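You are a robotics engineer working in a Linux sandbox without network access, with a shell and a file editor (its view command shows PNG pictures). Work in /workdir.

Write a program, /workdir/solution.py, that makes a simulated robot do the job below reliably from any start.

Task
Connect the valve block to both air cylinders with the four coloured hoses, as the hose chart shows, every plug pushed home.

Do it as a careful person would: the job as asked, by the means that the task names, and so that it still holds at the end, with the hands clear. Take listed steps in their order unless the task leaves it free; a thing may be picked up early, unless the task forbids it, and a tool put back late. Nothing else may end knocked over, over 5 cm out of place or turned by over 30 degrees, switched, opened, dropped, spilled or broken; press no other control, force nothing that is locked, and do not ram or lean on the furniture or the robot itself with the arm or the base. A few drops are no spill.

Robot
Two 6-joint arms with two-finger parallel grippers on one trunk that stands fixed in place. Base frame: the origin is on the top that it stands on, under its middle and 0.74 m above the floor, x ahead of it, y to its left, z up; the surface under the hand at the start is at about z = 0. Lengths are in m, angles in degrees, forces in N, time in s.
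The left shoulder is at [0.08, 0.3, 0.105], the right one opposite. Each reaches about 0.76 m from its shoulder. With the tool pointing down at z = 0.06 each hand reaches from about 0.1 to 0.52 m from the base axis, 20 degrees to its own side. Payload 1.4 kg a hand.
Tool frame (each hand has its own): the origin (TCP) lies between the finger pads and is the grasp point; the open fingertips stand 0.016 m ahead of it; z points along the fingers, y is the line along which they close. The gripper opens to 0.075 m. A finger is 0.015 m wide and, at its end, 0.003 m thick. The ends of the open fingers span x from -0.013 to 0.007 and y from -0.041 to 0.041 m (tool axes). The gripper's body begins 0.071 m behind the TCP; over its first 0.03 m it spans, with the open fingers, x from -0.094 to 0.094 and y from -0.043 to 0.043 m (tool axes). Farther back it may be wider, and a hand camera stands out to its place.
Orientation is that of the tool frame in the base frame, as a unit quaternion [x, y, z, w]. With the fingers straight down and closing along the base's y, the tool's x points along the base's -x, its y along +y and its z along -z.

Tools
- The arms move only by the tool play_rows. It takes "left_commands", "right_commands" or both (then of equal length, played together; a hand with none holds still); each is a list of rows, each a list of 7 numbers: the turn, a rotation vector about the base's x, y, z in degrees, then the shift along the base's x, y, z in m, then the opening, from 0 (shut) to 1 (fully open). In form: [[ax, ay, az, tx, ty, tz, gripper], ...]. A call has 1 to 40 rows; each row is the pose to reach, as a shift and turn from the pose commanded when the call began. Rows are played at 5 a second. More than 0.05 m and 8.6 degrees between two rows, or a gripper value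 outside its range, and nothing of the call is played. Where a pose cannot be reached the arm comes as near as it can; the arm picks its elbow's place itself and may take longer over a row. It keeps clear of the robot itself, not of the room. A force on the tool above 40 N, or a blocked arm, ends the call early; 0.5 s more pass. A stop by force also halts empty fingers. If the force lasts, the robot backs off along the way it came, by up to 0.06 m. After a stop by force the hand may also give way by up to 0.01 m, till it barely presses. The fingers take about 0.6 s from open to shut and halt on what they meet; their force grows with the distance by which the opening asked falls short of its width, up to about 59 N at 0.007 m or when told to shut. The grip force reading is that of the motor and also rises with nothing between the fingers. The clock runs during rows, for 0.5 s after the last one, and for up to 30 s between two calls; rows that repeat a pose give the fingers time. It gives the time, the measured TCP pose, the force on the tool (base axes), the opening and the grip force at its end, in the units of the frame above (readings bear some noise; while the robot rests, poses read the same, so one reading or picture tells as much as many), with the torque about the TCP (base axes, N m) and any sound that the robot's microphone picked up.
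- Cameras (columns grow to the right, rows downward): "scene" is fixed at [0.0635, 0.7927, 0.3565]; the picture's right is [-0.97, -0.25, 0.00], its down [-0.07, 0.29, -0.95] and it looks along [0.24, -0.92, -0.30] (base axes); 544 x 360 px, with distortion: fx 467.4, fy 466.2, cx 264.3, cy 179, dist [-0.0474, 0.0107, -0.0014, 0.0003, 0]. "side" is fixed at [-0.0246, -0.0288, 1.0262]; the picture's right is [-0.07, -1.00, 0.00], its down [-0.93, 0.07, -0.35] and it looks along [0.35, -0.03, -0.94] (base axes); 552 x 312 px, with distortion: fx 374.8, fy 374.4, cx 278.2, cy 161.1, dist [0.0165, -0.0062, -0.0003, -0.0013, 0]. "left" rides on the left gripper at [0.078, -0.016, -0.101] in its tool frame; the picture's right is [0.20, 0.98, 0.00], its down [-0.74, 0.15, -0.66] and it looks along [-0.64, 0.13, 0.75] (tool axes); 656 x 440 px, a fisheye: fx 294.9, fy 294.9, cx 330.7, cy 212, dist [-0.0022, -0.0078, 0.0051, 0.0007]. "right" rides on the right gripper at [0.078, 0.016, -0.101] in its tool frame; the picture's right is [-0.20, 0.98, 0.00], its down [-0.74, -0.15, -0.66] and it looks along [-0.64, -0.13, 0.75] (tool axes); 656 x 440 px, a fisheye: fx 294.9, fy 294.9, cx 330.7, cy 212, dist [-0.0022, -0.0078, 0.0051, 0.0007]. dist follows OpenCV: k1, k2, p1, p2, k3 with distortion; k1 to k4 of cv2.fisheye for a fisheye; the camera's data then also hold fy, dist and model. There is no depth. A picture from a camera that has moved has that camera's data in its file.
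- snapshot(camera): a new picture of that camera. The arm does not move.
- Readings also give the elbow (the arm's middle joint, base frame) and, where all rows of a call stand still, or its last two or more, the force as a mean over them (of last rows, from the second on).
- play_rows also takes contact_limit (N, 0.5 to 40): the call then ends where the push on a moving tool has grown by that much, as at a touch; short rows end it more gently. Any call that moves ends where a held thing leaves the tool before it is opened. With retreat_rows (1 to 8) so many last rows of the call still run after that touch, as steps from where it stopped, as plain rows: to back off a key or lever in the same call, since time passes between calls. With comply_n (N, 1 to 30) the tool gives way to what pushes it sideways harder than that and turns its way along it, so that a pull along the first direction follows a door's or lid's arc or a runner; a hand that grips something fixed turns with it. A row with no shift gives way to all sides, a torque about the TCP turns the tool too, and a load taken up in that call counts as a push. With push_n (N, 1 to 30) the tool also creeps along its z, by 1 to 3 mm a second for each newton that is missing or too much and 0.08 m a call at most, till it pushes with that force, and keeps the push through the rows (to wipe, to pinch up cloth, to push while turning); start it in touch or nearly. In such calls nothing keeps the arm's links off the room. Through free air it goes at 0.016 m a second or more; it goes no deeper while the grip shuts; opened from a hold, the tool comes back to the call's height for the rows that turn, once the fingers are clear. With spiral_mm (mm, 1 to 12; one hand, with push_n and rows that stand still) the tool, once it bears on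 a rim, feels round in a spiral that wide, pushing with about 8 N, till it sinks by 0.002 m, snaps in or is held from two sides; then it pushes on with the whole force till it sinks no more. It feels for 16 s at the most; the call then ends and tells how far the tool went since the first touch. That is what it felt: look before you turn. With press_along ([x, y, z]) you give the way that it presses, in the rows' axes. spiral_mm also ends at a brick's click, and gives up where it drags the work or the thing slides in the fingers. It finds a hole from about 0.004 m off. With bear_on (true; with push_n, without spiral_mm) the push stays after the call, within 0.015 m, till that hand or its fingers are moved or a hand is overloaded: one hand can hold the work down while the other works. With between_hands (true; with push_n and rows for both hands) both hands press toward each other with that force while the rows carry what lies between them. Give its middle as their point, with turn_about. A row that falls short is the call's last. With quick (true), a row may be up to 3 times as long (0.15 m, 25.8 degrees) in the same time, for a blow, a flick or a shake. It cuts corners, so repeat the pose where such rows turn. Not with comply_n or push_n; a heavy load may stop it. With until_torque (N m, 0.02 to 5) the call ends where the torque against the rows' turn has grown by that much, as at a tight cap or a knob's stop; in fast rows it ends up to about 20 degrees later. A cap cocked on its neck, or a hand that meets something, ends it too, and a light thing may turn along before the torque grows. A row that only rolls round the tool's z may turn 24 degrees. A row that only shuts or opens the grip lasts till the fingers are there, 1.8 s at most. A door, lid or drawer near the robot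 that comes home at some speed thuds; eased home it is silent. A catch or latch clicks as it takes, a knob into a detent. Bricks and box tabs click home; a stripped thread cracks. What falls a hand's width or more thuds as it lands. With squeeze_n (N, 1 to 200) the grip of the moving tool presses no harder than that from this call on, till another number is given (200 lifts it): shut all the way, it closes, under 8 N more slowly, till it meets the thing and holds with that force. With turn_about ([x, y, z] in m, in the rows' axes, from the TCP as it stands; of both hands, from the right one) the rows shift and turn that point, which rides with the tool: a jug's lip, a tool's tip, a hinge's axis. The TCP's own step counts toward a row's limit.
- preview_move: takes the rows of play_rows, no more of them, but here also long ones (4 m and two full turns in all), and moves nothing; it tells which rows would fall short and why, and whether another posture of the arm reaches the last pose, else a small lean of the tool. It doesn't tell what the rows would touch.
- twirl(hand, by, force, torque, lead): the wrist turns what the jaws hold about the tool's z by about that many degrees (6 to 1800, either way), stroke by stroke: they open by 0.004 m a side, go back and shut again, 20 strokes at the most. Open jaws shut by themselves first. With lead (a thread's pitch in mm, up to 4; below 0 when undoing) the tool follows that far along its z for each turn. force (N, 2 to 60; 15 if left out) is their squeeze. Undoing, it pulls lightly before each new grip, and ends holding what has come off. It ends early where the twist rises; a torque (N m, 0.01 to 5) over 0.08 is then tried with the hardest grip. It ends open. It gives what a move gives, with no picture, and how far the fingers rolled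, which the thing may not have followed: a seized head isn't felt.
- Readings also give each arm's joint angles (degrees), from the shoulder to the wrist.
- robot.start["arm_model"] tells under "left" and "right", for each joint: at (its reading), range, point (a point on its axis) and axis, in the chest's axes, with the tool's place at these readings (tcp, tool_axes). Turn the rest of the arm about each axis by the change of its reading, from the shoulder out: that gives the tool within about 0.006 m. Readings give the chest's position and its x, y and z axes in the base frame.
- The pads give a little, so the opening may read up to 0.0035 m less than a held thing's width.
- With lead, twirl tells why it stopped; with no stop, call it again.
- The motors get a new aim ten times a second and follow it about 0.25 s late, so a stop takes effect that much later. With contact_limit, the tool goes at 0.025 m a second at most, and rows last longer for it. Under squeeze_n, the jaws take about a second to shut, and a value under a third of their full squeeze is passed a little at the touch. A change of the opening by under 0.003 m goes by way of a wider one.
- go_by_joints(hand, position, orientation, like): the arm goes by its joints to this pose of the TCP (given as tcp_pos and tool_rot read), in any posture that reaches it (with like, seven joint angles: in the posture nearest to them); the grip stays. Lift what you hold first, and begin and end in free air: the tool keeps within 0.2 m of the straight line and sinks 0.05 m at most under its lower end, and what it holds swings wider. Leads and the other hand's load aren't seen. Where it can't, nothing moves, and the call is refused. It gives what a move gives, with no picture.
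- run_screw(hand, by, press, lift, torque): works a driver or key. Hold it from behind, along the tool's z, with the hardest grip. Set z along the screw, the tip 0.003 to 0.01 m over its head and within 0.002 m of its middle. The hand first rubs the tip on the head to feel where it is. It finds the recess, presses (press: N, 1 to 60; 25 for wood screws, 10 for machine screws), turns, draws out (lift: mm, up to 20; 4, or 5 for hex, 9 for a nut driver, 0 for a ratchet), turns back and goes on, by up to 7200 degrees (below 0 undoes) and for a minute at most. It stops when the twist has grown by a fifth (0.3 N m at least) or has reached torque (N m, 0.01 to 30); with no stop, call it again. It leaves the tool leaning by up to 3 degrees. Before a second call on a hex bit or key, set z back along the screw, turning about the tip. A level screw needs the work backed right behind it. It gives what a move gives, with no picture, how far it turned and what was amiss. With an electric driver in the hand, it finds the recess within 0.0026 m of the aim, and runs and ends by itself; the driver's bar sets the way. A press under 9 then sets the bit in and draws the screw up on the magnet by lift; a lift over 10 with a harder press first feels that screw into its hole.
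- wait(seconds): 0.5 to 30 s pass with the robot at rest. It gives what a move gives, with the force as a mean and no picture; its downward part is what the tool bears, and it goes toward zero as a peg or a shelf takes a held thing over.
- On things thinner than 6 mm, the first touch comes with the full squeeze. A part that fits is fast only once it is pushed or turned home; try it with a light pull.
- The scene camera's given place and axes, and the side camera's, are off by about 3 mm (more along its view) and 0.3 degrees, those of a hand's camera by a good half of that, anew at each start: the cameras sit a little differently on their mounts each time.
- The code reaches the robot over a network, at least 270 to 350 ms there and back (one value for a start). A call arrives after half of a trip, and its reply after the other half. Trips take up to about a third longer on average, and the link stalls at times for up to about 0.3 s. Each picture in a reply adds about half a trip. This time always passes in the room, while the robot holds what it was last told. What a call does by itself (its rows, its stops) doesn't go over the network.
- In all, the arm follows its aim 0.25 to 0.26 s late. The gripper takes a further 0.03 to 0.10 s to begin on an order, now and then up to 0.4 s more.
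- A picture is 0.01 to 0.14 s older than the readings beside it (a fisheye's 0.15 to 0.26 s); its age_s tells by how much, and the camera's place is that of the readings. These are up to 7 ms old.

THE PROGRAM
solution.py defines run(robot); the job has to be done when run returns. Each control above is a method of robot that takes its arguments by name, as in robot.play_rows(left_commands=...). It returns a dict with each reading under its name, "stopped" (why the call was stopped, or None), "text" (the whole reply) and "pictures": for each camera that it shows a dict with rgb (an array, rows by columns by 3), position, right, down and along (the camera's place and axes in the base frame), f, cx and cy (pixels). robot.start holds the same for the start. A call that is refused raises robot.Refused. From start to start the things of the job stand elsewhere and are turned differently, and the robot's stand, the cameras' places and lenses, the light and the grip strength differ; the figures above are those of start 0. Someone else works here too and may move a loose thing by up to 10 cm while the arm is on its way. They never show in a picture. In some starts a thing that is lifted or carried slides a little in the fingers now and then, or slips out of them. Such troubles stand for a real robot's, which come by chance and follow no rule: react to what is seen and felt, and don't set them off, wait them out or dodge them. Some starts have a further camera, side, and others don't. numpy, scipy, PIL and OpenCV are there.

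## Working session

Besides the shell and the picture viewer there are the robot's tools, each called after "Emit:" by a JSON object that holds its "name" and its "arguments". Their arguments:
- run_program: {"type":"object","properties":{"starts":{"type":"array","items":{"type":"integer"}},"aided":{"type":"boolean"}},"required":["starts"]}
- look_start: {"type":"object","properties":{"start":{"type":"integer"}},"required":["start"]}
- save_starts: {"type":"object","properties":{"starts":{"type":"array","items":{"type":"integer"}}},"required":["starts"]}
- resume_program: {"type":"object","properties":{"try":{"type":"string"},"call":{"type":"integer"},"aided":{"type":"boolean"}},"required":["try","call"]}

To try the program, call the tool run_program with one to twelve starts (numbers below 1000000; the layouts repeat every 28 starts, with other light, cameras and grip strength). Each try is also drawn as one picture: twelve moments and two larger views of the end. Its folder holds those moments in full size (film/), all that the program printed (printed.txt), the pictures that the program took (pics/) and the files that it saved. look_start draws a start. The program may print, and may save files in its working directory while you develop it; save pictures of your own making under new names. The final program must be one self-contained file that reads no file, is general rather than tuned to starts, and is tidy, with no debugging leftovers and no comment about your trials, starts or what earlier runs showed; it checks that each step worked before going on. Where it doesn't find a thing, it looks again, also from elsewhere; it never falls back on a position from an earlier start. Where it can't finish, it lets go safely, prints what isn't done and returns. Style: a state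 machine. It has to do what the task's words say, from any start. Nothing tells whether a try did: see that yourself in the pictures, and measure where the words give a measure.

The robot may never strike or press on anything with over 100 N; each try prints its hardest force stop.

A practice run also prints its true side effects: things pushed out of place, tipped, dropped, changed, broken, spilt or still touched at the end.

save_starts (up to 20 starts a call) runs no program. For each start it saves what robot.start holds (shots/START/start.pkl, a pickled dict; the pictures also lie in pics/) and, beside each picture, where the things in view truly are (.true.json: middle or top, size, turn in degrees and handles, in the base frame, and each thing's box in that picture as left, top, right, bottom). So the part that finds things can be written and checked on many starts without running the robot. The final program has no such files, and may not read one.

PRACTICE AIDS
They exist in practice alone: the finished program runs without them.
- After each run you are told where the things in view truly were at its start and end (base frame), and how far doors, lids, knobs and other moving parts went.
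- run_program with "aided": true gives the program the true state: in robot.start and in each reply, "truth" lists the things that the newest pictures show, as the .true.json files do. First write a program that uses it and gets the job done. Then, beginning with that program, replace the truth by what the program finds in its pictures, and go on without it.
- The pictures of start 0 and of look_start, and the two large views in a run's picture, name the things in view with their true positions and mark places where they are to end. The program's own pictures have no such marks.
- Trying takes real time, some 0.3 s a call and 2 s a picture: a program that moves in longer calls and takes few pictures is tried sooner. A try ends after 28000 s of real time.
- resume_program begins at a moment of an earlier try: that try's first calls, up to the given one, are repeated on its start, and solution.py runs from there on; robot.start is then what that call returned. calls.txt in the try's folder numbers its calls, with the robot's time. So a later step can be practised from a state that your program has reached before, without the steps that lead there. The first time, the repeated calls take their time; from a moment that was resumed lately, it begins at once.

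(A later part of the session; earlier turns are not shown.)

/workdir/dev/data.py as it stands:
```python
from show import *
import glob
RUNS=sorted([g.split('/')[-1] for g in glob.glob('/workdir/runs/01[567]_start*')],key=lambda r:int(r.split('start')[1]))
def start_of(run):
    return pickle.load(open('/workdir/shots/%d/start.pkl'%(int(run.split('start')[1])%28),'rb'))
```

Emit:
{"name": "run_program", "arguments": {"starts": [4,10,11,6,16,24,25,26], "aided": true}}

```text
start 4: the program ran to its end; ended at 977 s after 434 calls; force stops 0; side effects: none; picture: runs/027_start4/film.png
truly, at the start (base frame, m): yellow air hose middle [0.345, 0.31, 0.004]; yellow hose plug middle [0.457, 0.293, 0.008], turned -120.0 degrees; yellow hose plug middle [0.417, 0.223, 0.008], turned -120.0 degrees; blue air hose middle [0.397, 0.204, 0.003]; blue hose plug middle [0.491, 0.142, 0.008], turned -144.0 degrees; blue hose plug middle [0.426, 0.095, 0.008], turned -144.0 degrees; black air hose middle [0.252, 0.079, 0.003]; black hose plug middle [0.364, 0.062, 0.008], turned -120.0 degrees; black hose plug middle [0.324, -0.008, 0.008], turned -120.0 degrees; red air hose middle [0.167, 0.058, 0.005]; red hose plug middle [0.277, 0.034, 0.007], turned -122.0 degrees; red hose plug middle [0.234, -0.032, 0.007], turned -123.0 degrees; small yellow cylinder middle [0.566, 0.403, 0.035], turned -141.0 degrees; small yellow cylinder middle [0.633, 0.336, 0.035], turned -128.0 degrees; small yellow cylinder middle [0.615, 0.481, 0.035], turned -131.0 degrees; small yellow cylinder middle [0.682, 0.414, 0.035], turned -138.0 degrees
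truly, at the end (base frame, m): yellow air hose middle [0.282, -0.01, 0.019]; yellow hose plug middle [0.417, -0.004, 0.036], turned -135.0 degrees; yellow hose plug middle [0.271, -0.15, 0.036], turned -135.0 degrees; blue air hose middle [0.451, 0.159, 0.018]; blue hose plug middle [0.589, 0.168, 0.036], turned -134.0 degrees; blue hose plug middle [0.443, 0.021, 0.036], turned -135.0 degrees; black air hose middle [0.285, 0.008, 0.017]; black hose plug middle [0.392, -0.03, 0.036], turned -135.0 degrees; black hose plug middle [0.327, -0.094, 0.036], turned -135.0 degrees; red air hose middle [0.427, 0.152, 0.018]; red hose plug middle [0.532, 0.111, 0.036], turned -135.0 degrees; red hose plug middle [0.468, 0.047, 0.036], turned -135.0 degrees; small yellow cylinder middle [0.566, 0.403, 0.035], turned -141.0 degrees; small yellow cylinder middle [0.633, 0.336, 0.035], turned -128.0 degrees; small yellow cylinder middle [0.615, 0.481, 0.035], turned -131.0 degrees
1234ABCD 14

start 10: the program ran to its end; ended at 1229 s after 528 calls; force stops 0; side effects: none; picture: runs/027_start10/film.png
truly, at the start (base frame, m): yellow air hose middle [0.349, 0.287, 0.004]; yellow hose plug middle [0.462, 0.283, 0.008], turned -113.0 degrees; yellow hose plug middle [0.431, 0.209, 0.008], turned -112.0 degrees; blue air hose middle [0.432, 0.21, 0.003]; blue hose plug middle [0.534, 0.163, 0.008], turned -136.0 degrees; blue hose plug middle [0.477, 0.107, 0.008], turned -136.0 degrees; black air hose middle [0.299, 0.19, 0.003]; black hose plug middle [0.389, 0.122, 0.008], turned -148.0 degrees; black hose plug middle [0.321, 0.08, 0.008], turned -148.0 degrees; red air hose middle [0.091, -0.105, 0.003]; red hose plug middle [0.201, -0.082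, 0.008], turned -99.0 degrees; red hose plug middle [0.188, -0.161, 0.008], turned -99.0 degrees; small yellow cylinder middle [0.566, 0.403, 0.035], turned -141.0 degrees; small yellow cylinder middle [0.633, 0.336, 0.035], turned -128.0 degrees; hose chart middle [0.548, -0.116, 0.133], turned -135.0 degrees; small yellow cylinder middle [0.615, 0.481, 0.035], turned -131.0 degrees
truly, at the end (base frame, m): yellow air hose middle [0.279, -0.011, 0.023]; yellow hose plug middle [0.417, -0.004, 0.036], turned -135.0 degrees; yellow hose plug middle [0.271, -0.151, 0.036], turned -135.0 degrees; blue air hose middle [0.452, 0.16, 0.018]; blue hose plug middle [0.589, 0.168, 0.036], turned -135.0 degrees; blue hose plug middle [0.443, 0.021, 0.036], turned -135.0 degrees; black air hose middle [0.286, 0.011, 0.018]; black hose plug middle [0.392, -0.03, 0.036], turned -135.0 degrees; black hose plug middle [0.327, -0.094, 0.036], turned -135.0 degrees; red air hose middle [0.428, 0.152, 0.018]; red hose plug middle [0.532, 0.111, 0.036], turned -135.0 degrees; red hose plug middle [0.468, 0.047, 0.036], turned -135.0 degrees; small yellow cylinder middle [0.566, 0.403, 0.035], turned -141.0 degrees; hose chart middle [0.548, -0.116, 0.133], turned -135.0 degrees; small yellow cylinder middle [0.633, 0.336, 0.035], turned -128.0 degrees; small yellow cylinder middle [0.615, 0.481, 0.035], turned -131.0 degrees
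1234ABCD 15

start 11: the program ran to its end; ended at 1138 s after 490 calls; force stops 0; side effects: none; picture: runs/027_start11/film.png
truly, at the start (base frame, m): yellow air hose middle [0.245, 0.266, 0.003]; yellow hose plug middle [0.357, 0.279, 0.008], turned -104.0 degrees; yellow hose plug middle [0.337, 0.202, 0.008], turned -104.0 degrees; blue air hose middle [0.187, 0.062, 0.005]; blue hose plug middle [0.293, 0.102, 0.007], turned -90.0 degrees; blue hose plug middle [0.293, 0.022, 0.007], turned -91.0 degrees; black air hose middle [0.262, 0.018, 0.003]; black hose plug middle [0.368, 0.056, 0.008], turned -91.0 degrees; black hose plug middle [0.367, -0.024, 0.008], turned -91.0 degrees; red air hose middle [0.244, -0.116, 0.003]; red hose plug middle [0.347, -0.069, 0.008], turned -87.0 degrees; red hose plug middle [0.352, -0.149, 0.008], turned -87.0 degrees; small yellow cylinder middle [0.31, 0.385, 0.035], turned -83.0 degrees; small yellow cylinder middle [0.385, 0.475, 0.035], turned -88.0 degrees; small yellow cylinder middle [0.215, 0.385, 0.035], turned -96.0 degrees; small yellow cylinder middle [0.29, 0.475, 0.035], turned -93.0 degrees
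truly, at the end (base frame, m): yellow air hose middle [0.305, -0.112, 0.022]; yellow hose plug middle [0.398, -0.008, 0.036], turned -90.0 degrees; yellow hose plug middle [0.397, -0.215, 0.036], turned -90.0 degrees; blue air hose middle [0.306, 0.133, 0.018]; blue hose plug middle [0.398, 0.235, 0.036], turned -90.0 degrees; blue hose plug middle [0.398, 0.028, 0.036], turned -90.0 degrees; black air hose middle [0.295, -0.09, 0.017]; black hose plug middle [0.398, -0.044, 0.036], turned -90.0 degrees; black hose plug middle [0.398, -0.135, 0.036], turned -90.0 degrees; red air hose middle [0.295, 0.108, 0.018]; red hose plug middle [0.398, 0.155, 0.036], turned -90.0 degrees; red hose plug middle [0.398, 0.064, 0.036], turned -90.0 degrees; small yellow cylinder middle [0.215, 0.385, 0.035], turned -96.0 degrees; small yellow cylinder middle [0.31, 0.385, 0.035], turned -83.0 degrees; small yellow cylinder middle [0.195, 0.475, 0.035], turned -86.0 degrees; small yellow cylinder middle [0.29, 0.475, 0.035], turned -93.0 degrees
1234ABCD 16

start 6: the program ran to its end; ended at 1127 s after 466 calls; force stops 0; side effects: none; picture: runs/027_start6/film.png
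truly, at the start (base frame, m): yellow air hose middle [0.243, 0.146, 0.003]; yellow hose plug middle [0.357, 0.159, 0.008], turned -104.0 degrees; yellow hose plug middle [0.333, 0.082, 0.008], turned -102.0 degrees; blue air hose middle [0.219, 0.08, 0.004]; blue hose plug middle [0.325, 0.119, 0.007], turned -90.0 degrees; blue hose plug middle [0.325, 0.039, 0.007], turned -90.0 degrees; black air hose middle [0.242, -0.035, 0.003]; black hose plug middle [0.354, -0.04, 0.008], turned -113.0 degrees; black hose plug middle [0.323, -0.113, 0.008], turned -113.0 degrees; red air hose middle [0.233, -0.225, 0.003]; red hose plug middle [0.327, -0.163, 0.008], turned -77.0 degrees; red hose plug middle [0.345, -0.241, 0.008], turned -77.0 degrees; small yellow cylinder middle [0.31, 0.385, 0.035], turned -83.0 degrees; small yellow cylinder middle [0.385, 0.475, 0.035], turned -88.0 degrees; small yellow cylinder middle [0.215, 0.385, 0.035], turned -96.0 degrees; small yellow cylinder middle [0.29, 0.475, 0.035], turned -93.0 degrees
truly, at the end (base frame, m): yellow air hose middle [0.338, -0.07, 0.032]; yellow hose plug middle [0.398, -0.008, 0.036], turned -91.0 degrees; yellow hose plug middle [0.398, -0.215, 0.036], turned -92.0 degrees; blue air hose middle [0.335, 0.096, 0.025]; blue hose plug middle [0.397, 0.234, 0.036], turned -87.0 degrees; blue hose plug middle [0.398, 0.028, 0.036], turned -90.0 degrees; black air hose middle [0.295, -0.089, 0.017]; black hose plug middle [0.398, -0.044, 0.036], turned -90.0 degrees; black hose plug middle [0.398, -0.135, 0.036], turned -90.0 degrees; red air hose middle [0.294, 0.11, 0.021]; red hose plug middle [0.398, 0.155, 0.036], turned -90.0 degrees; red hose plug middle [0.398, 0.064, 0.036], turned -90.0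 degrees; small yellow cylinder middle [0.215, 0.385, 0.035], turned -96.0 degrees; small yellow cylinder middle [0.31, 0.385, 0.035], turned -83.0 degrees; small yellow cylinder middle [0.195, 0.475, 0.035], turned -86.0 degrees; small yellow cylinder middle [0.29, 0.475, 0.035], turned -93.0 degrees
1234ABCD 14

start 16: the program ran to its end; ended at 1570 s after 680 calls; force stops 0; side effects: none; picture: runs/027_start16/film.png
truly, at the start (base frame, m): yellow air hose middle [0.245, 0.204, 0.003]; yellow hose plug middle [0.336, 0.27, 0.008], turned -75.0 degrees; yellow hose plug middle [0.357, 0.192, 0.008], turned -75.0 degrees; blue air hose middle [0.23, -0.063, 0.003]; blue hose plug middle [0.34, -0.037, 0.008], turned -97.0 degrees; blue hose plug middle [0.33, -0.116, 0.008], turned -97.0 degrees; black air hose middle [0.19, -0.107, 0.004]; black hose plug middle [0.299, -0.079, 0.007], turned -97.0 degrees; black hose plug middle [0.291, -0.159, 0.007], turned -96.0 degrees; red air hose middle [0.249, -0.246, 0.003]; red hose plug middle [0.354, -0.205, 0.008], turned -90.0 degrees; red hose plug middle [0.355, -0.285, 0.008], turned -90.0 degrees; small yellow cylinder middle [0.31, 0.335, 0.035], turned -83.0 degrees; small yellow cylinder middle [0.385, 0.425, 0.035], turned -88.0 degrees; small yellow cylinder middle [0.29, 0.425, 0.035], turned -93.0 degrees; small yellow cylinder middle [0.215, 0.335, 0.035], turned -96.0 degrees
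truly, at the end (base frame, m): yellow air hose middle [0.306, -0.16, 0.022]; yellow hose plug middle [0.398, -0.058, 0.036], turned -90.0 degrees; yellow hose plug middle [0.398, -0.265, 0.036], turned -90.0 degrees; blue air hose middle [0.307, 0.08, 0.018]; blue hose plug middle [0.398, 0.185, 0.036], turned -90.0 degrees; blue hose plug middle [0.398, -0.022, 0.036], turned -90.0 degrees; black air hose middle [0.295, -0.136, 0.017]; black hose plug middle [0.398, -0.094, 0.036], turned -90.0 degrees; black hose plug middle [0.398, -0.185, 0.036], turned -90.0 degrees; red air hose middle [0.295, 0.061, 0.018]; red hose plug middle [0.398, 0.105, 0.036], turned -90.0 degrees; red hose plug middle [0.398, 0.014, 0.036], turned -89.0 degrees; small yellow cylinder middle [0.215, 0.335, 0.035], turned -96.0 degrees; small yellow cylinder middle [0.195, 0.425, 0.035], turned -86.0 degrees; small yellow cylinder middle [0.31, 0.335, 0.035], turned -83.0 degrees; small yellow cylinder middle [0.29, 0.425, 0.035], turned -93.0 degrees
1234ABCD 24

start 24: the program ran to its end; ended at 994 s after 444 calls; force stops 0; side effects: none; picture: runs/027_start24/film.png
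truly, at the start (base frame, m): yellow air hose middle [0.183, 0.246, 0.003]; yellow hose plug middle [0.296, 0.252, 0.008], turned -108.0 degrees; yellow hose plug middle [0.271, 0.176, 0.008], turned -108.0 degrees; blue air hose middle [0.244, -0.01, 0.004]; blue hose plug middle [0.347, 0.013, 0.008], turned -92.0 degrees; blue hose plug middle [0.345, -0.067, 0.008], turned -92.0 degrees; black air hose middle [0.182, 0.051, 0.003]; black hose plug middle [0.286, 0.094, 0.008], turned -88.0 degrees; black hose plug middle [0.289, 0.014, 0.008], turned -89.0 degrees; red air hose middle [0.175, -0.158, 0.003]; red hose plug middle [0.287, -0.168, 0.008], turned -116.0 degrees; red hose plug middle [0.252, -0.24, 0.008], turned -116.0 degrees; small yellow cylinder middle [0.31, 0.385, 0.035], turned -83.0 degrees; small yellow cylinder middle [0.385, 0.475, 0.035], turned -88.0 degrees; small yellow cylinder middle [0.215, 0.385, 0.035], turned -96.0 degrees; small yellow cylinder middle [0.29, 0.475, 0.035], turned -93.0 degrees
truly, at the end (base frame, m): yellow air hose middle [0.305, -0.111, 0.022]; yellow hose plug middle [0.398, -0.008, 0.036], turned -90.0 degrees; yellow hose plug middle [0.398, -0.215, 0.036], turned -90.0 degrees; blue air hose middle [0.31, 0.14, 0.017]; blue hose plug middle [0.398, 0.235, 0.036], turned -90.0 degrees; blue hose plug middle [0.398, 0.028, 0.036], turned -90.0 degrees; black air hose middle [0.295, -0.089, 0.017]; black hose plug middle [0.398, -0.044, 0.036], turned -90.0 degrees; black hose plug middle [0.398, -0.135, 0.036], turned -90.0 degrees; red air hose middle [0.295, 0.11, 0.018]; red hose plug middle [0.398, 0.155, 0.036], turned -90.0 degrees; red hose plug middle [0.398, 0.064, 0.036], turned -90.0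 degrees; small yellow cylinder middle [0.215, 0.385, 0.035], turned -96.0 degrees; small yellow cylinder middle [0.31, 0.385, 0.035], turned -83.0 degrees; small yellow cylinder middle [0.195, 0.475, 0.035], turned -86.0 degrees; small yellow cylinder middle [0.29, 0.475, 0.035], turned -93.0 degrees
1234ABCD 15

start 25: the program ran to its end; ended at 1017 s after 407 calls; force stops 0; side effects: none; picture: runs/027_start25/film.png
truly, at the start (base frame, m): yellow air hose middle [0.169, 0.151, 0.003]; yellow hose plug middle [0.247, 0.233, 0.008], turned -65.0 degrees; yellow hose plug middle [0.281, 0.161, 0.008], turned -65.0 degrees; blue air hose middle [0.155, -0.038, 0.004]; blue hose plug middle [0.253, 0.018, 0.008], turned -81.0 degrees; blue hose plug middle [0.265, -0.061, 0.008], turned -82.0 degrees; black air hose middle [0.25, 0.041, 0.003]; black hose plug middle [0.362, 0.059, 0.008], turned -102.0 degrees; black hose plug middle [0.345, -0.019, 0.008], turned -102.0 degrees; red air hose middle [0.252, -0.053, 0.003]; red hose plug middle [0.364, -0.066, 0.008], turned -117.0 degrees; red hose plug middle [0.327, -0.137, 0.008], turned -117.0 degrees; small yellow cylinder middle [0.31, 0.385, 0.035], turned -83.0 degrees; small yellow cylinder middle [0.385, 0.475, 0.035], turned -88.0 degrees; small yellow cylinder middle [0.215, 0.385, 0.035], turned -96.0 degrees; small yellow cylinder middle [0.29, 0.475, 0.035], turned -93.0 degrees
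truly, at the end (base frame, m): yellow air hose middle [0.306, -0.11, 0.021]; yellow hose plug middle [0.398, -0.008, 0.036], turned -90.0 degrees; yellow hose plug middle [0.398, -0.215, 0.036], turned -90.0 degrees; blue air hose middle [0.311, 0.137, 0.02]; blue hose plug middle [0.398, 0.235, 0.036], turned -89.0 degrees; blue hose plug middle [0.398, 0.028, 0.036], turned -90.0 degrees; black air hose middle [0.294, -0.09, 0.018]; black hose plug middle [0.398, -0.044, 0.036], turned -90.0 degrees; black hose plug middle [0.398, -0.135, 0.036], turned -90.0 degrees; red air hose middle [0.305, 0.139, 0.018]; red hose plug middle [0.398, 0.155, 0.036], turned -90.0 degrees; red hose plug middle [0.398, 0.064, 0.036], turned -91.0 degrees; small yellow cylinder middle [0.215, 0.385, 0.035], turned -96.0 degrees; small yellow cylinder middle [0.31, 0.385, 0.035], turned -83.0 degrees; small yellow cylinder middle [0.195, 0.475, 0.035], turned -86.0 degrees; small yellow cylinder middle [0.29, 0.475, 0.035], turned -93.0 degrees
1234ABCD 13

start 26: the program ran to its end; ended at 1106 s after 473 calls; force stops 0; side effects: none; picture: runs/027_start26/film.png
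truly, at the start (base frame, m): yellow air hose middle [0.193, 0.24, 0.003]; yellow hose plug middle [0.302, 0.269, 0.008], turned -96.0 degrees; yellow hose plug middle [0.294, 0.19, 0.008], turned -96.0 degrees; blue air hose middle [0.166, 0.024, 0.004]; blue hose plug middle [0.279, 0.023, 0.007], turned -111.0 degrees; blue hose plug middle [0.251, -0.051, 0.007], turned -112.0 degrees; black air hose middle [0.198, -0.025, 0.003]; black hose plug middle [0.311, -0.037, 0.008], turned -117.0 degrees; black hose plug middle [0.275, -0.108, 0.008], turned -117.0 degrees; red air hose middle [0.198, -0.263, 0.003]; red hose plug middle [0.267, -0.175, 0.008], turned -59.0 degrees; red hose plug middle [0.308, -0.243, 0.008], turned -59.0 degrees; small yellow cylinder middle [0.31, 0.385, 0.035], turned -83.0 degrees; small yellow cylinder middle [0.385, 0.475, 0.035], turned -88.0 degrees; small yellow cylinder middle [0.215, 0.385, 0.035], turned -96.0 degrees; small yellow cylinder middle [0.29, 0.475, 0.035], turned -93.0 degrees
truly, at the end (base frame, m): yellow air hose middle [0.305, -0.111, 0.023]; yellow hose plug middle [0.398, -0.008, 0.036], turned -90.0 degrees; yellow hose plug middle [0.398, -0.215, 0.036], turned -90.0 degrees; blue air hose middle [0.307, 0.131, 0.018]; blue hose plug middle [0.398, 0.235, 0.036], turned -90.0 degrees; blue hose plug middle [0.398, 0.028, 0.036], turned -90.0 degrees; black air hose middle [0.295, -0.09, 0.017]; black hose plug middle [0.398, -0.044, 0.036], turned -90.0 degrees; black hose plug middle [0.398, -0.135, 0.036], turned -90.0 degrees; red air hose middle [0.295, 0.111, 0.018]; red hose plug middle [0.398, 0.155, 0.036], turned -90.0 degrees; red hose plug middle [0.398, 0.064, 0.036], turned -90.0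 degrees; small yellow cylinder middle [0.215, 0.385, 0.035], turned -96.0 degrees; small yellow cylinder middle [0.31, 0.385, 0.035], turned -83.0 degrees; small yellow cylinder middle [0.195, 0.475, 0.035], turned -86.0 degrees; small yellow cylinder middle [0.29, 0.475, 0.035], turned -93.0 degrees
1234ABCD 15
```

```bash
cd /workdir && python3 dev/lg.py 027_start6 027_start16 027_start11 | cut -c1-420
```

```text
== 027_start6
start
right red(-81,-173,10|0.87) 22/6/0 -> ([-150,-210],0) c16 L5
right bla(-86,-121,-24|0.90) 22/6/0 -> C c41 L13
left bla(-54,-49,8|0.85) 22/6/0 -> 4 c79 L25; hover ([-55.2,-49.5,7.5] 11.84 0.74) 2 [4.3,0.7,0.0]
right yel(-78,74,-13|0.94) 22/6/0 -> ([-120,-10],0) c119 L37
left yel(-52,146,11|0.86) 22/6/0 -> ([-100,250],0) c144 L45
right blu(-83,29,0|0.88) 22/6/0 -> 2 c170 L53
left blu(-67,121,12|0.84) 22/6/0 -> A c203 L63; hover ([-67.8,120.7,7.5] 13.45 0.97) 2 [4.2,0.4,0.0]
left yel(-99,243,42|0.91) 22/6/0 -> 3 c235 L71; tip [4.4,0.2,-0.8]; tip [8.7,0.2,-0.9]
right red(-147,-208,15|0.86) 17/6/0 -> ([-150,30],0) c273 L82; down [2.0,-0.7,1.1]
left red(-148,32,20|0.86) 22/6/0 -> B c297 L88; tip [1.7,-0.0,0.1]; tip [9.9,0.1,-1.9]
left red(-169,-128,-95|0.99) 22/6/0 -> 1 c344 L104; tip [1.3,-1.1,0.2]; tip [9.6,0.8,-1.5]
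left yel(-79,17,-45|1.00) 22/6/0 -> ([-240,-160],0) c377 L113; hover ([-80.2,16.0,7.5] -42.95 0.79) 2 [4.3,-4.3,0.0]; down [3.1,-4.1,4.3]; held back [16.6,30.0,-1.5]; EXC lay_down Lost
right yel(-216,-123,-30|0.71) 10/-8/0 -> ([-140,-230],0) c399 L119; held back [10.3,13.3,1.4]; EXC lay_down Lost
right yel(-126,-202,-12|0.74) 22/6/0 -> D c421 L125
== 027_start16
start
right blu(-78,-75,-10|0.91) 22/6/0 -> ([-210,-60],0) c16 L5
right red(-53,-165,-1|0.83) 22/6/0 -> ([-200,-150],0) c37 L11
right bla(-144,-110,-9|0.91) 22/6/0 -> C c58 L17; tip [1.9,2.9,2.9]; tip [9.4,-0.5,-1.9]
right blu(-192,-93,-46|0.93) 10/-8/0 -> ([-250,-120],0) c96 L28
left yel(-55,231,13|0.78) 22/6/0 -> ([-100,250],0) c116 L34; hover ([-52.5,231.4,7.5] 15.33 0.83) 2 [-3.1,-0.9,0.0]
left blu(-164,-11,-2|0.99) 22/6/0 -> ([-200,150],0) c137 L40
right blu(-237,-122,-49|0.90) 17/6/0 -> 2 c158 L46; down [0.2,-1.5,2.5]; tip [3.2,-1.0,-0.5]; tip [3.3,-0.4,-0.5]; tip [3.2,0.1,-0.5]; tip [3.2,-0.3,-0.5]; tip [3.2,0.1,-0.1]; tip [11.8,-0.2,-2.9]; port 2 0.93 12.4; first fit 0.72 [-1.6,0.0,11.5] 3.4; push 14 17.4 False; push 18 18.7 False; push 22 20.0 False
right blu(-200,158,81|0.90) 22/6/0 -> ([-140,180],0) c223 L64; down [-3.1,2.5,1.1]
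left blu(-134,186,38|0.85) 22/6/0 -> A c243 L70
right bla(-280,-45,107|0.93) 10/42/0 -> ([-140,-50],0) c275 L78; hover None; EXC hover Lost
right bla(-128,101,73|0.93) 22/6/0 -> 4 c285 L82; down [0.1,-0.3,3.3]; free fit 0.83 0.93 [-0.7,0.4,-0.0,0.0,-0.4,3.0]; tip [2.6,-0.4,1.5]; tip [11.0,-0.4,-2.2]; push 14 16.8 False; push 18 22.3 True
right red(-121,-233,14|0.92) 6/6/0 -> ([-90,-260],0) c319 L91
right red(-94,-262,13|0.88) 22/6/0 -> ([-120,-200],0) c339 L97
right red(-122,-200,29|0.88) 22/6/0 -> ([-100,-300],0) c360 L103
left yel(-103,249,-4|0.84) 22/6/0 -> ([-150,30],0) c382 L109
left yel(-150,32,-24|1.00) 22/6/0 -> ([-200,-50],0) c405 L115
right yel(-195,143,37|1.00) 22/6/0 -> 3 c426 L121; tip [1.0,2.2,0.0]; tip [1.0,1.9,-0.1]; tip [1.0,1.6,-0.1]; tip [9.1,-0.4,-1.2]
right yel(-184,-97,-60|1.00) 6/6/0 -> ([-120,-230],0) c473 L134; down [-0.9,-0.3,2.5]
right yel(-120,-229,-53|1.00) 22/6/0 -> D c494 L140; tip [4.9,-0.1,-0.6]; tip [8.6,-0.2,-0.7]
right red(-107,-300,0|0.83) 22/6/0 -> ([-100,-200],0) c526 L149
right red(-111,-206,30|0.95) 22/6/0 -> ([-100,-250],0) c547 L155
right red(-109,-249,20|0.95) 22/6/0 -> ([-150,-170],0) c567 L161
right red(-188,-129,3|0.97) 27/6/0 -> B c587 L167; tip [1.2,1.4,2.2]; tip [9.7,-0.2,-1.5]
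left red(-165,-136,-90|1.00) 22/6/0 -> 1 c627 L178; tip [0.9,-0.5,0.8]; tip [9.5,0.9,-1.1]
== 027_start11
start
right red(-57,-159,-1|0.88) 22/6/0 -> ([-140,-220],0) c18 L5
right bla(-42,-33,0|0.66) 22/6/0 -> ([-120,-40],0) c38 L11; hover ([-42.6,-33.9,7.5] 0.37 0.75) 2 [-3.8,-0.1,0.0]
right red(-64,-81,3|0.85) 22/6/0 -> ([-180,-160],0) c58 L17
right bla(-122,-39,0|0.95) 22/6/0 -> C c84 L25; hover ([-121.8,-39.1,7.5] -0.20 0.76) 2 [-3.6,-0.7,0.0]; down [-0.5,1.0,2.0]; tip [4.6,-0.2,-0.9]; tip [8.9,-0.2,-1.0]
left bla(-70,39,25|0.74) 22/6/0 -> 4 c127 L38; tip [-0.4,-3.2,0.5]; tip [8.6,0.2,-0.8]
left yel(-70,193,-13|0.93) 22/6/0 -> ([-140,220],0) c165 L49
left blu(-117,88,21|0.96) 22/6/0 -> A c185 L55; hover ([-114.3,90.2,7.5] 21.72 0.85) 2 [-3.4,-2.0,0.0]
left blu(-116,-61,-81|0.96) 22/6/0 -> 2 c217 L65; hover ([-117.9,-62.5,7.5] -81.31 0.97) 2 [1.0,-4.3,0.0]
right red(-187,-166,0|0.93) 22/6/0 -> ([-180,50],0) c248 L73
left red(-191,-166,-47|0.99) 22/6/0 -> ([-140,0],0) c273 L79
left red(-148,4,24|0.92) 22/6/0 -> 1 c296 L85
left red(-156,113,56|0.94) 22/6/0 -> B c329 L95; hover ([-156.8,114.7,7.5] 54.31 0.88) 2 [-3.2,-3.0,0.0]
left yel(-140,219,-19|0.96) 10/-8/0 -> ([-150,0],0) c357 L103
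right yel(-135,204,38|0.95) 27/6/0 -> ([-200,50],0) c379 L109
right yel(-154,0,11|0.91) 22/6/0 -> D c401 L115; tip [1.9,1.1,1.2]; tip [9.6,-0.9,-1.6]; push 14 17.9 False; ## 431 1002.4 stopped in row 4 (right hand): the arm was blocked (hand on s; slipped 13.6; EXC push_home Lost
right yel(-181,3,88|0.99) 22/6/0 -> 3 c439 L126; down [-0.1,0.6,2.3]; tip [2.8,1.2,-0.3]; tip [2.9,0.1,-0.4]; tip [11.2,-1.2,-1.9]
```

View /workdir/runs/027_start6/film.png

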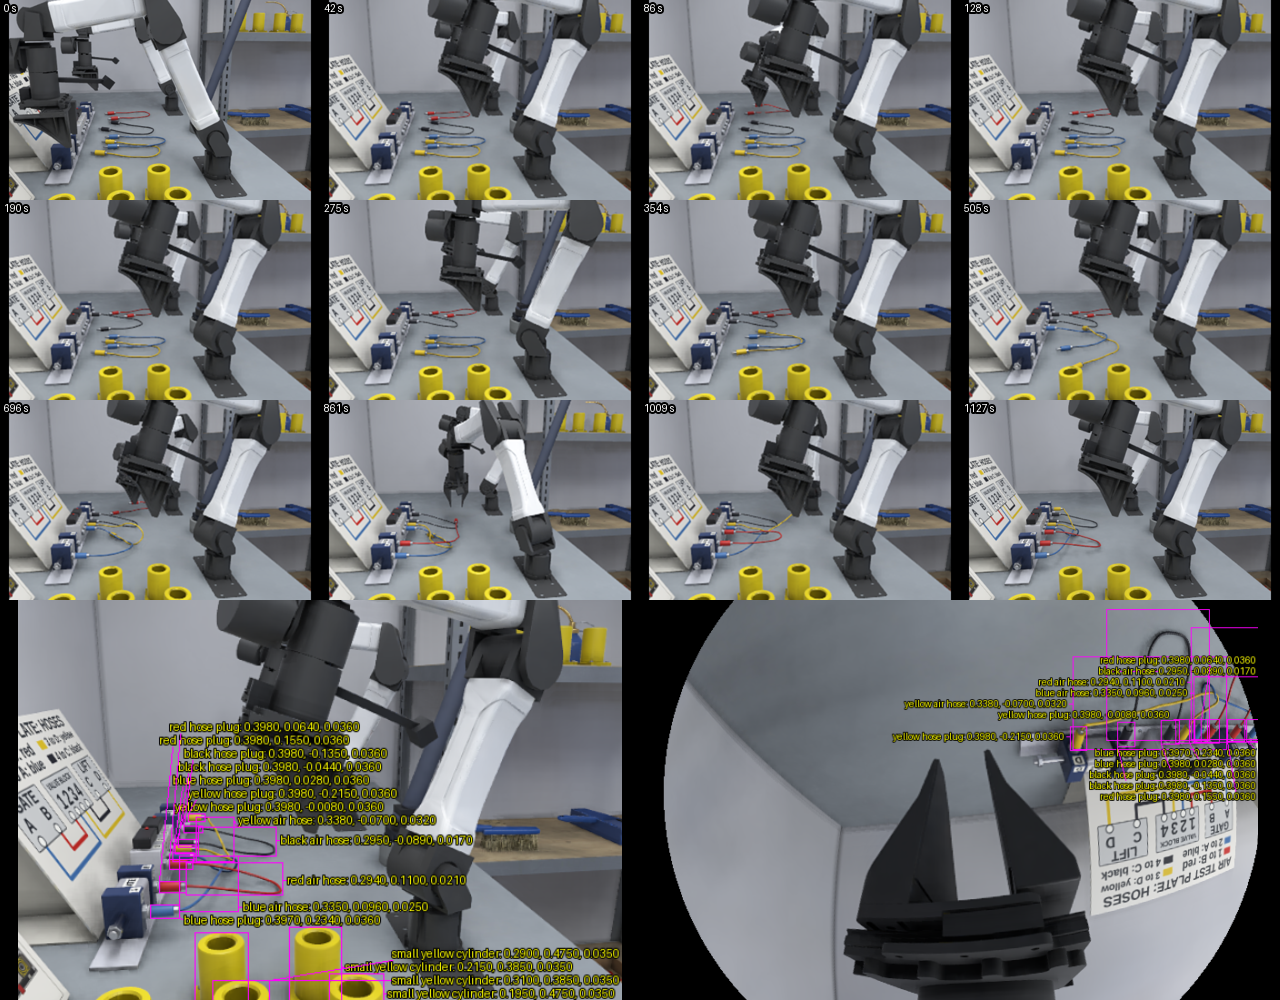

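```bash
cd /workdir && cp -r src bak/src_027 && cat dev/offplan.py && cat dev/ed.py && python3 dev/lg.py 027_start4 027_start10 027_start24 027_start25 027_start26 | cut -c1-200
```

```text
# offline: planner on the logged survey views
from data import *
import types
S=pickle.load(open('set.pkl','rb'))
for k in map(int,sys.argv[1:]):
    L=[e for e in S if int(e['run'].split('start')[1])%28==k and e['tag'] in('survey','find')]
    robot=types.SimpleNamespace(start=start_of(L[0]['run']),n=0); job=Job(robot); job.chart={"red":"1B","blue":"2A","yellow":"3D","black":"4C"}; job.calibration.place_plate(L[-1]['plate'])
    t=time.time()
    for e in L: job.survey.add(Table(mkview(e),{}))
    t1=time.time(); e=job.planner.choose()
    say(k,round((t1-t)/len(L),2),round(time.time()-t1,1),len(job.loose_plugs()),e.arm.side,pl(e.plug),e.grasp,e.port or mm(e.spot.p), int((job.survey.tall*job.survey.tall_seen).sum()))
def edit(p,*pairs):
    p='/workdir/src/'+p; s=open(p).read()
    for a,b in pairs:
        if isinstance(a,tuple): i=s.index(a[0]); j=s.index(a[1],i); s=s[:i]+b+s[j:]
        else:
            assert s.count(a)==1,(p,a,s.count(a)); s=s.replace(a,b)
    open(p,'w').write(s)
== 027_start4
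start
left blu(-66,140,-8|0.70) 22/6/0 -> A c21 L7; hover ([-62.1,138.7,7.5] -10.91 0.98) 2 [-3.5,0.9,0.0]; port A 0.99 11.6; first fit 0.71 [-4.6,0.0,5.0] 2.8; push 14 16.5 False; push 18 17.5 False; ## 60
left blu(-77,61,-29|0.72) 22/6/0 -> 2 c81 L23; hover ([-77.8,61.0,7.5] -30.22 1.00) 2 [3.2,-1.5,0.0]
left red(-139,-93,13|1.00) 22/6/0 -> ([-160,10],0) c108 L31; hover ([-135.9,-89.5,7.5] 13.69 0.80) 2 [-3.9,-1.6,0.0]; down [-0.3,0.0,4.1]
left red(-121,-161,-20|0.99) 22/6/0 -> ([-150,-210],0) c131 L37
left bla(-72,-86,14|0.80) 22/6/0 -> C c151 L43; hover ([-77.5,-89.2,7.5] 23.53 0.83) 2 [3.0,1.9,0.0]; first fit 0.91 [-3.4,0.1,12.6] -0.9
left bla(-93,-15,50|0.61) 22/6/0 -> 4 c181 L51
left red(-149,-201,-24|1.00) 22/6/0 -> ([-210,-60],0) c211 L59
left yel(-119,93,8|0.89) 10/-8/0 -> ([-180,160],0) c232 L65
left red(-164,4,-7|0.98) 22/6/0 -> B c253 L71
left red(-195,-54,-90|0.92) 22/6/0 -> 1 c287 L81; hover ([-196.8,-63.5,7.5] -90.51 0.98) 2 [-0.6,3.3,0.0]
left yel(-180,161,8|0.93) 22/6/0 -> ([-140,-40],0) c315 L89
left yel(-196,197,55|0.86) 22/6/0 -> 3 c337 L95
left yel(-129,-53,-12|0.92) 22/6/0 -> D c372 L105; hover ([-129.4,-54.4,7.5] -12.39 0.93) 2 [4.1,-0.3,0.0]; down [3.9,-1.2,3.8]; grip 2.5; EXC grasp Lost
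left yel(-78,-69,-10|0.82) 22/6/0 -> D c388 L110; down [2.1,-1.7,1.9]; port A 0.99 12.0
== 027_start10
start; NOANCHOR 9 72 0.55
left bla(-141,-31,-19|0.66) 22/6/0 -> C c39 L15; tip [4.0,0.3,-0.4]; tip [7.9,0.3,-0.5]
left bla(-113,47,56|0.74) 22/6/0 -> 4 c75 L26
left yel(-156,142,19|0.99) 10/-8/0 -> ([-180,40],0) c103 L34
left blu(-49,183,-3|0.95) 27/6/0 -> A c125 L40; hover ([-46.2,183.3,7.5] -0.09 0.94) 2 [-3.5,0.0,0.0]; pull 7.5; port A 0.97 10.2; first fit 0.62 [-3.6,-0.0,11.7] 2.8; push 14 15.8 False; ## 162 388.2
left blu(-46,101,-12|0.75) 22/6/0 -> 2 c192 L57; tip [-1.5,2.0,-2.0]; tip [6.6,0.2,-0.3]
left yel(-185,216,25|0.84) 22/6/0 -> ([-240,90],0) c226 L66
left yel(-187,43,11|0.95) 22/6/0 -> ([-180,-190],0) c247 L72; hover ([-186.3,41.4,7.5] 12.32 0.87) 2 [-3.3,0.1,0.0]
left yel(-245,46,61|0.91) 22/6/0 -> 3 c269 L78; tip [4.1,-0.2,-0.3]; tip [13.4,0.6,-2.5]
left red(-107,-228,35|0.95) 10/-8/0 -> ([-150,-220],0) c306 L89; NOANCHOR 91 30 0.75; down [-0.0,1.0,2.6]; NOANCHOR 92 27 0.77
left yel(-175,-184,-75|1.00) 22/6/0 -> D c326 L95
right red(-148,-221,29|1.00) 8/0/1 -> ([-240,-110],0) c357 L103; NOANCHOR 103 0 0.0; NOANCHOR 104 0 0.0; NOANCHOR 105 0 0.0; down [-0.1,-1.3,2.1]; NOANCHOR 106 0 0.0; NOANCHOR 107 75 0.55
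left red(-233,-112,26|0.98) 22/6/0 -> ([-140,30],0) c397 L117; hover ([-231.9,-111.9,7.5] 31.04 0.92) 2 [4.1,1.2,0.0]; down [0.1,0.3,2.4]
left red(-188,-197,-60|1.00) 22/6/0 -> ([-140,-20],0) c421 L123
left red(-143,31,5|0.97) 22/6/0 -> B c442 L129; tip [0.5,-1.4,1.3]; tip [9.3,-0.0,-1.1]
left red(-134,-16,-56|0.73) 22/6/0 -> 1 c480 L140; port A 1.00 12.4
== 027_start24
start
right blu(-67,-75,-1|0.89) 22/6/0 -> ([-200,-180],0) c16 L5; hover ([-67.8,-76.9,7.5] -3.85 0.92) 2 [4.2,-0.0,0.0]
right bla(-128,-13,-5|0.76) 22/6/0 -> C c37 L11; down [0.4,0.9,3.8]
right bla(-121,80,54|0.76) 22/6/0 -> 4 c69 L21
left yel(-139,171,-20|0.97) 22/6/0 -> ([-200,150],0) c97 L29
left blu(-72,-100,-26|0.77) 22/6/0 -> ([-140,100],0) c119 L35; hover ([-77.3,-97.1,7.5] -24.86 0.76) 2 [3.6,-2.3,0.0]
left blu(-198,-152,-50|0.94) 22/6/0 -> 2 c142 L41; down [0.2,1.9,5.1]; tip [3.5,0.1,1.0]; tip [11.9,0.6,-2.4]
left blu(-134,117,45|0.95) 22/6/0 -> A c179 L52; tip [2.3,-1.4,-0.5]; tip [9.4,0.6,-1.1]
left red(-141,-182,-41|0.79) 22/6/0 -> ([-140,40],0) c210 L61; down [0.6,-0.7,2.4]
left red(-180,-192,-58|0.78) 22/6/0 -> ([-120,0],0) c232 L67; down [0.0,0.7,2.2]
left red(-149,46,9|0.97) 22/6/0 -> B c254 L73; tip [1.6,-1.3,-0.4]; tip [10.1,0.3,-1.7]
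left red(-111,-1,-43|0.84) 22/6/0 -> 1 c290 L84
left yel(-117,241,-17|0.98) 17/6/0 -> ([-160,200],0) c318 L92
left yel(-197,135,-19|0.98) 22/6/0 -> ([-130,-100],0) c338 L98; down [1.1,0.6,2.3]
right yel(-181,128,59|1.00) 22/6/0 -> 3 c360 L104; tip [2.6,0.5,0.5]; tip [11.1,-0.8,-2.1]
right yel(-134,-115,-43|1.00) 22/6/0 -> D c397 L115; NOANCHOR 119 84 0.56; tip [4.9,-0.2,-0.9]; tip [8.0,-0.4,-0.8]
== 027_start25
start
right red(-42,-74,-25|0.70) 22/6/0 -> ([-100,20],0) c16 L5
left yel(-130,149,22|0.89) 22/6/0 -> ([-180,170],0) c39 L11
right red(-79,-145,-36|0.72) 22/6/0 -> ([-140,-220],0) c60 L17
left blu(-152,-8,21|0.91) 22/6/0 -> A c83 L23; down [1.2,-0.4,4.0]; grip 14.1; tip [4.8,0.3,-1.1]; tip [8.9,0.3,-1.1]
right bla(-68,-22,-50|0.84) 22/6/0 -> C c121 L34; tip [0.3,1.1,0.4]; tip [8.2,-0.1,-1.2]
right bla(-34,78,49|0.80) 22/6/0 -> 4 c156 L43; hover ([-35.4,80.9,7.5] 49.22 0.66) 2 [-2.5,-3.1,0.0]
left red(-17,161,-20|0.87) 22/6/0 -> B c185 L51; down [-3.1,0.9,3.2]
left blu(-144,3,-80|0.99) 22/6/0 -> 2 c218 L61; hover ([-144.7,1.4,7.5] -79.90 0.85) 2 [0.4,4.5,0.0]; first fit 0.79 [0.8,0.5,11.7] -3.9
left red(-163,24,-99|0.92) 22/6/0 -> 1 c248 L69
left yel(-173,171,0|0.99) 22/6/0 -> ([-130,-40],0) c279 L77
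right yel(-178,187,58|0.99) 22/6/0 -> 3 c301 L83; down [0.7,-0.4,2.5]; tip [2.9,2.3,-0.4]; tip [3.0,1.0,-0.7]; tip [11.3,-0.7,-2.1]
right yel(-125,-53,-11|0.78) 22/6/0 -> D c343 L95; down [4.3,5.6,1.7]; grip 2.1; EXC grasp Lost
right yel(-113,-93,-48|0.98) 22/6/0 -> D c359 L100; tip [3.9,-0.1,-0.4]; tip [6.8,-0.2,-0.5]
== 027_start26
start
left blu(-160,-57,-21|1.00) 22/6/0 -> ([-210,-140],0) c18 L5
left bla(-98,-45,-27|0.76) 22/6/0 -> 4 c40 L11
right bla(-124,-143,-44|0.82) 22/6/0 -> C c73 L21; tip [1.1,1.3,0.0]; tip [9.5,-0.2,-1.5]
left yel(-114,183,-6|0.87) 22/6/0 -> ([-150,210],0) c109 L32
right blu(-137,11,0|0.97) 22/6/0 -> ([-170,150],0) c135 L40; hover ([-133.5,12.1,7.5] 0.23 0.94) 2 [-3.2,1.0,0.0]
left blu(-221,-86,-59|0.99) 22/6/0 -> 2 c156 L46; down [-0.4,0.3,2.3]; tip [2.4,-1.4,0.5]; tip [11.3,0.6,-2.0]
left blu(-163,151,64|0.93) 10/-8/0 -> ([-100,210],0) c194 L57; hover ([-164.6,151.8,7.5] 63.03 0.96) 2 [-1.8,-3.0,0.0]
left blu(-94,205,49|0.88) 22/6/0 -> A c215 L63
right red(-144,-191,29|0.84) 22/6/0 -> ([-150,-10],0) c244 L71
left red(-154,-6,24|0.94) 22/6/0 -> B c267 L77; tip [0.6,-2.3,-0.3]; tip [9.1,0.2,-1.4]
left red(-160,-136,-89|0.80) 22/6/0 -> 1 c307 L88
left yel(-154,214,3|0.97) 22/6/0 -> ([-120,-20],0) c338 L96
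right yel(-143,202,50|0.98) 22/6/0 -> ([-150,30],0) c360 L102; down [-1.7,-4.2,1.5]
right yel(-126,-15,3|0.95) 22/6/0 -> D c384 L108; held 0.79 [0.2,-0.1,0.0,0.4,0.1,1.8]; tip [4.8,-0.8,-0.4]; tip [8.8,-0.6,-0.5]
right yel(-140,11,71|0.96) 22/6/0 -> 3 c422 L119; tip [2.0,0.4,1.5]; tip [10.7,-0.7,-1.7]
```

```bash
cd /workdir && cat src/a_geom.py
```

```text
"""Connects the valve block to both air cylinders with four hoses, as the hose chart shows.

All task poses are in the plate's frame: the origin is on the table under the middle of the
row of port mouths, x points into the ports, y to the left, z up. The hand cameras see the
plate in nearly every picture, and a Kalman filter turns that into each arm's true pose.
"""
from collections import Counter
from contextlib import suppress
from dataclasses import dataclass
from enum import Enum, auto
from functools import cached_property
from itertools import combinations, groupby

import cv2
import numpy as np
from scipy.spatial.transform import Rotation

X, Y, Z = np.eye(3)
DEG = np.pi / 180
SIDES = ("left", "right")

# The test plate.
PORT_Y = {"A": 0.225, "B": 0.145, "1": 0.054, "2": 0.018,
          "3": -0.018, "4": -0.054, "C": -0.145, "D": -0.225}
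PORT_Z = 0.036
BORE_RADIUS = 0.00345
FACE_X, BACK_X = 0.0097, 0.054
FOOT_Z, TOP_Z = 0.0066, 0.0654
CHART_X = 0.15

# The plugs: a coloured sleeve with a metal tip ahead and a nut behind. Hues are relative to grey.
SLEEVE_RADIUS, SLEEVE_HALF, TIP_END = 0.0075, 0.015, 0.027
HOME_DEPTH = 0.013
HUES = {"red": (0.91, -0.43, -0.48), "yellow": (0.44, 0.2, -0.64), "blue": (-0.32, -0.04, 0.36)}
COLOURS = (*HUES, "black")

# The arms and grippers.
STIFFNESS = np.array([80.0, 80.0, 80.0, 10.0, 10.0, 10.0])
GRASP_OPENING, WIDE_OPENING, FULL_OPENING = 0.023, 0.04, 0.075
FINGER = np.array([[8, 0, 17], [8, 3, 17], [-6, 0, 17], [-6, 3, 17], [8, 6, -18], [-19, 0, -1],
                   [-38, 0, -26], [8, 23, -50], [8, 24, -72], [-46, 0, -52], [8, 0, -72],
                   [-46, 0, -72]]) / 1000
FINGER_EDGES = np.array([[[-10.3, 0.1, 10.7], [-34.3, 1.3, -16]], [[6.2, 2.7, 14.8], [6.1, 7.1, -9.9]],
                         [[6.2, 11, -20.1], [6.2, 20.3, -42.8]]]) / 1000
BODY = np.array([[x, y, -0.071] for x in (-0.046, 0.012) for y in (-0.044, 0.044)])
CAMERA = np.array([[x, y, -0.085] for x in (0.05, 0.094) for y in (-0.033, 0.033)])
FEET = np.array([[0.0, 0.0], [0.06, 0.3], [0.06, -0.3]])


# ---------------------------------------------------------------- geometry

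def turn(vector):
    return cv2.Rodrigues(np.asarray(vector, float))[0]


def turn_vector(matrix):
    return Rotation.from_matrix(matrix).as_rotvec()


def nearest_turn(matrix):
    left, _, right = np.linalg.svd(matrix)
    return left @ right


def unit(vector):
    return vector / (np.linalg.norm(vector, axis=-1, keepdims=True) + 1e-12)


def wrap(angle):
    return (angle + np.pi) % (2 * np.pi) - np.pi


def heading(yaw, pitch=0.0):
    """Unit vector with this yaw that rises by this pitch."""
    return np.array([np.cos(yaw) * np.cos(pitch), np.sin(yaw) * np.cos(pitch), np.sin(pitch)])


def tool_turn(yaw, lean):
    """Fingers down, closing across the heading, their tips leaning forward along it."""
    return turn(Z * yaw) @ turn(-Y * lean) @ np.diag([-1.0, 1.0, -1.0])


class Pose:
    def __init__(self, R, p):
        self.R, self.p = R, np.asarray(p, float)

    def __matmul__(self, other):
        return Pose(self.R @ other.R, self.R @ other.p + self.p)

    def inverse(self):
        return Pose(self.R.T, -self.R.T @ self.p)

    def apply(self, points):
        return np.asarray(points) @ self.R.T + self.p

    def local(self, points):
        return (np.asarray(points) - self.p) @ self.R

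    def moved(self, step):
        """This pose turned about its own origin by step[:3] and shifted by step[3:]."""
        return Pose(turn(step[:3]) @ self.R, self.p + step[3:])

    def shifted(self, shift):
        return Pose(self.R, self.p + shift)

    def at_height(self, z):
        return Pose(self.R, np.r_[self.p[:2], z])

    def step_from(self, other):
        return np.r_[turn_vector(self.R @ other.R.T), self.p - other.p]


IDENTITY = Pose(np.eye(3), np.zeros(3))


class Chain:
    """Kinematics of one arm in the base frame."""

    def __init__(self, start, side):
        model = start["arm_model"][side]
        chest = Pose(np.array(start["chest axes"]).T, start["chest position"])
        self.used = [i for i, axis in enumerate(model["axis"]) if np.linalg.norm(axis) > 0.5]
        self.axes = unit(np.array(model["axis"])[self.used] @ chest.R.T)
        self.points = chest.apply(np.array(model["point"])[self.used])
        self.home = np.radians(model["at"])[self.used]
        self.range = np.radians(model["range"])[self.used]
        self.tool = chest @ Pose(nearest_turn(np.array(model["tool_axes"]).T), model["tcp"])

    def forward(self, q):
        """The tool's pose and its Jacobian (turn, then shift)."""
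        link, axes, points = IDENTITY, [], []
        for axis, point, angle in zip(self.axes, self.points, q - self.home):
            axes.append(link.R @ axis)
            points.append(link.apply(point))
            R = turn(axis * angle)
            link = link @ Pose(R, point - R @ point)
        tool, axes = link @ self.tool, np.array(axes)
        return tool, np.vstack([axes.T, np.cross(axes, tool.p - np.array(points)).T])

    def solve(self, goal, seed):
        q = np.array(seed, float)
        for _ in range(30):
            tool, J = self.forward(q)
            error = goal.step_from(tool)
            if np.abs(error).max() < 1e-5:
                return np.r_[q[:5], wrap(q[5])]
            step = np.linalg.solve(J.T @ J + 1e-6 * np.eye(6), J.T @ error)
            q += step * min(1.0, 0.4 / np.abs(step).max())
        return None

    def torques(self, q, force, point):
        """Joint torques that exert this force (base axes) at this point of the tool's frame."""
        tool, J = self.forward(q)
        return J.T @ np.r_[np.cross(tool.R @ point, force), force]

    def margin(self, q):
        """The least angle by which a joint is clear of its end."""
        if q is None:
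            return -np.pi
        return min((q - self.range[:, 0]).min(), (self.range[:, 1] - q).min())
```

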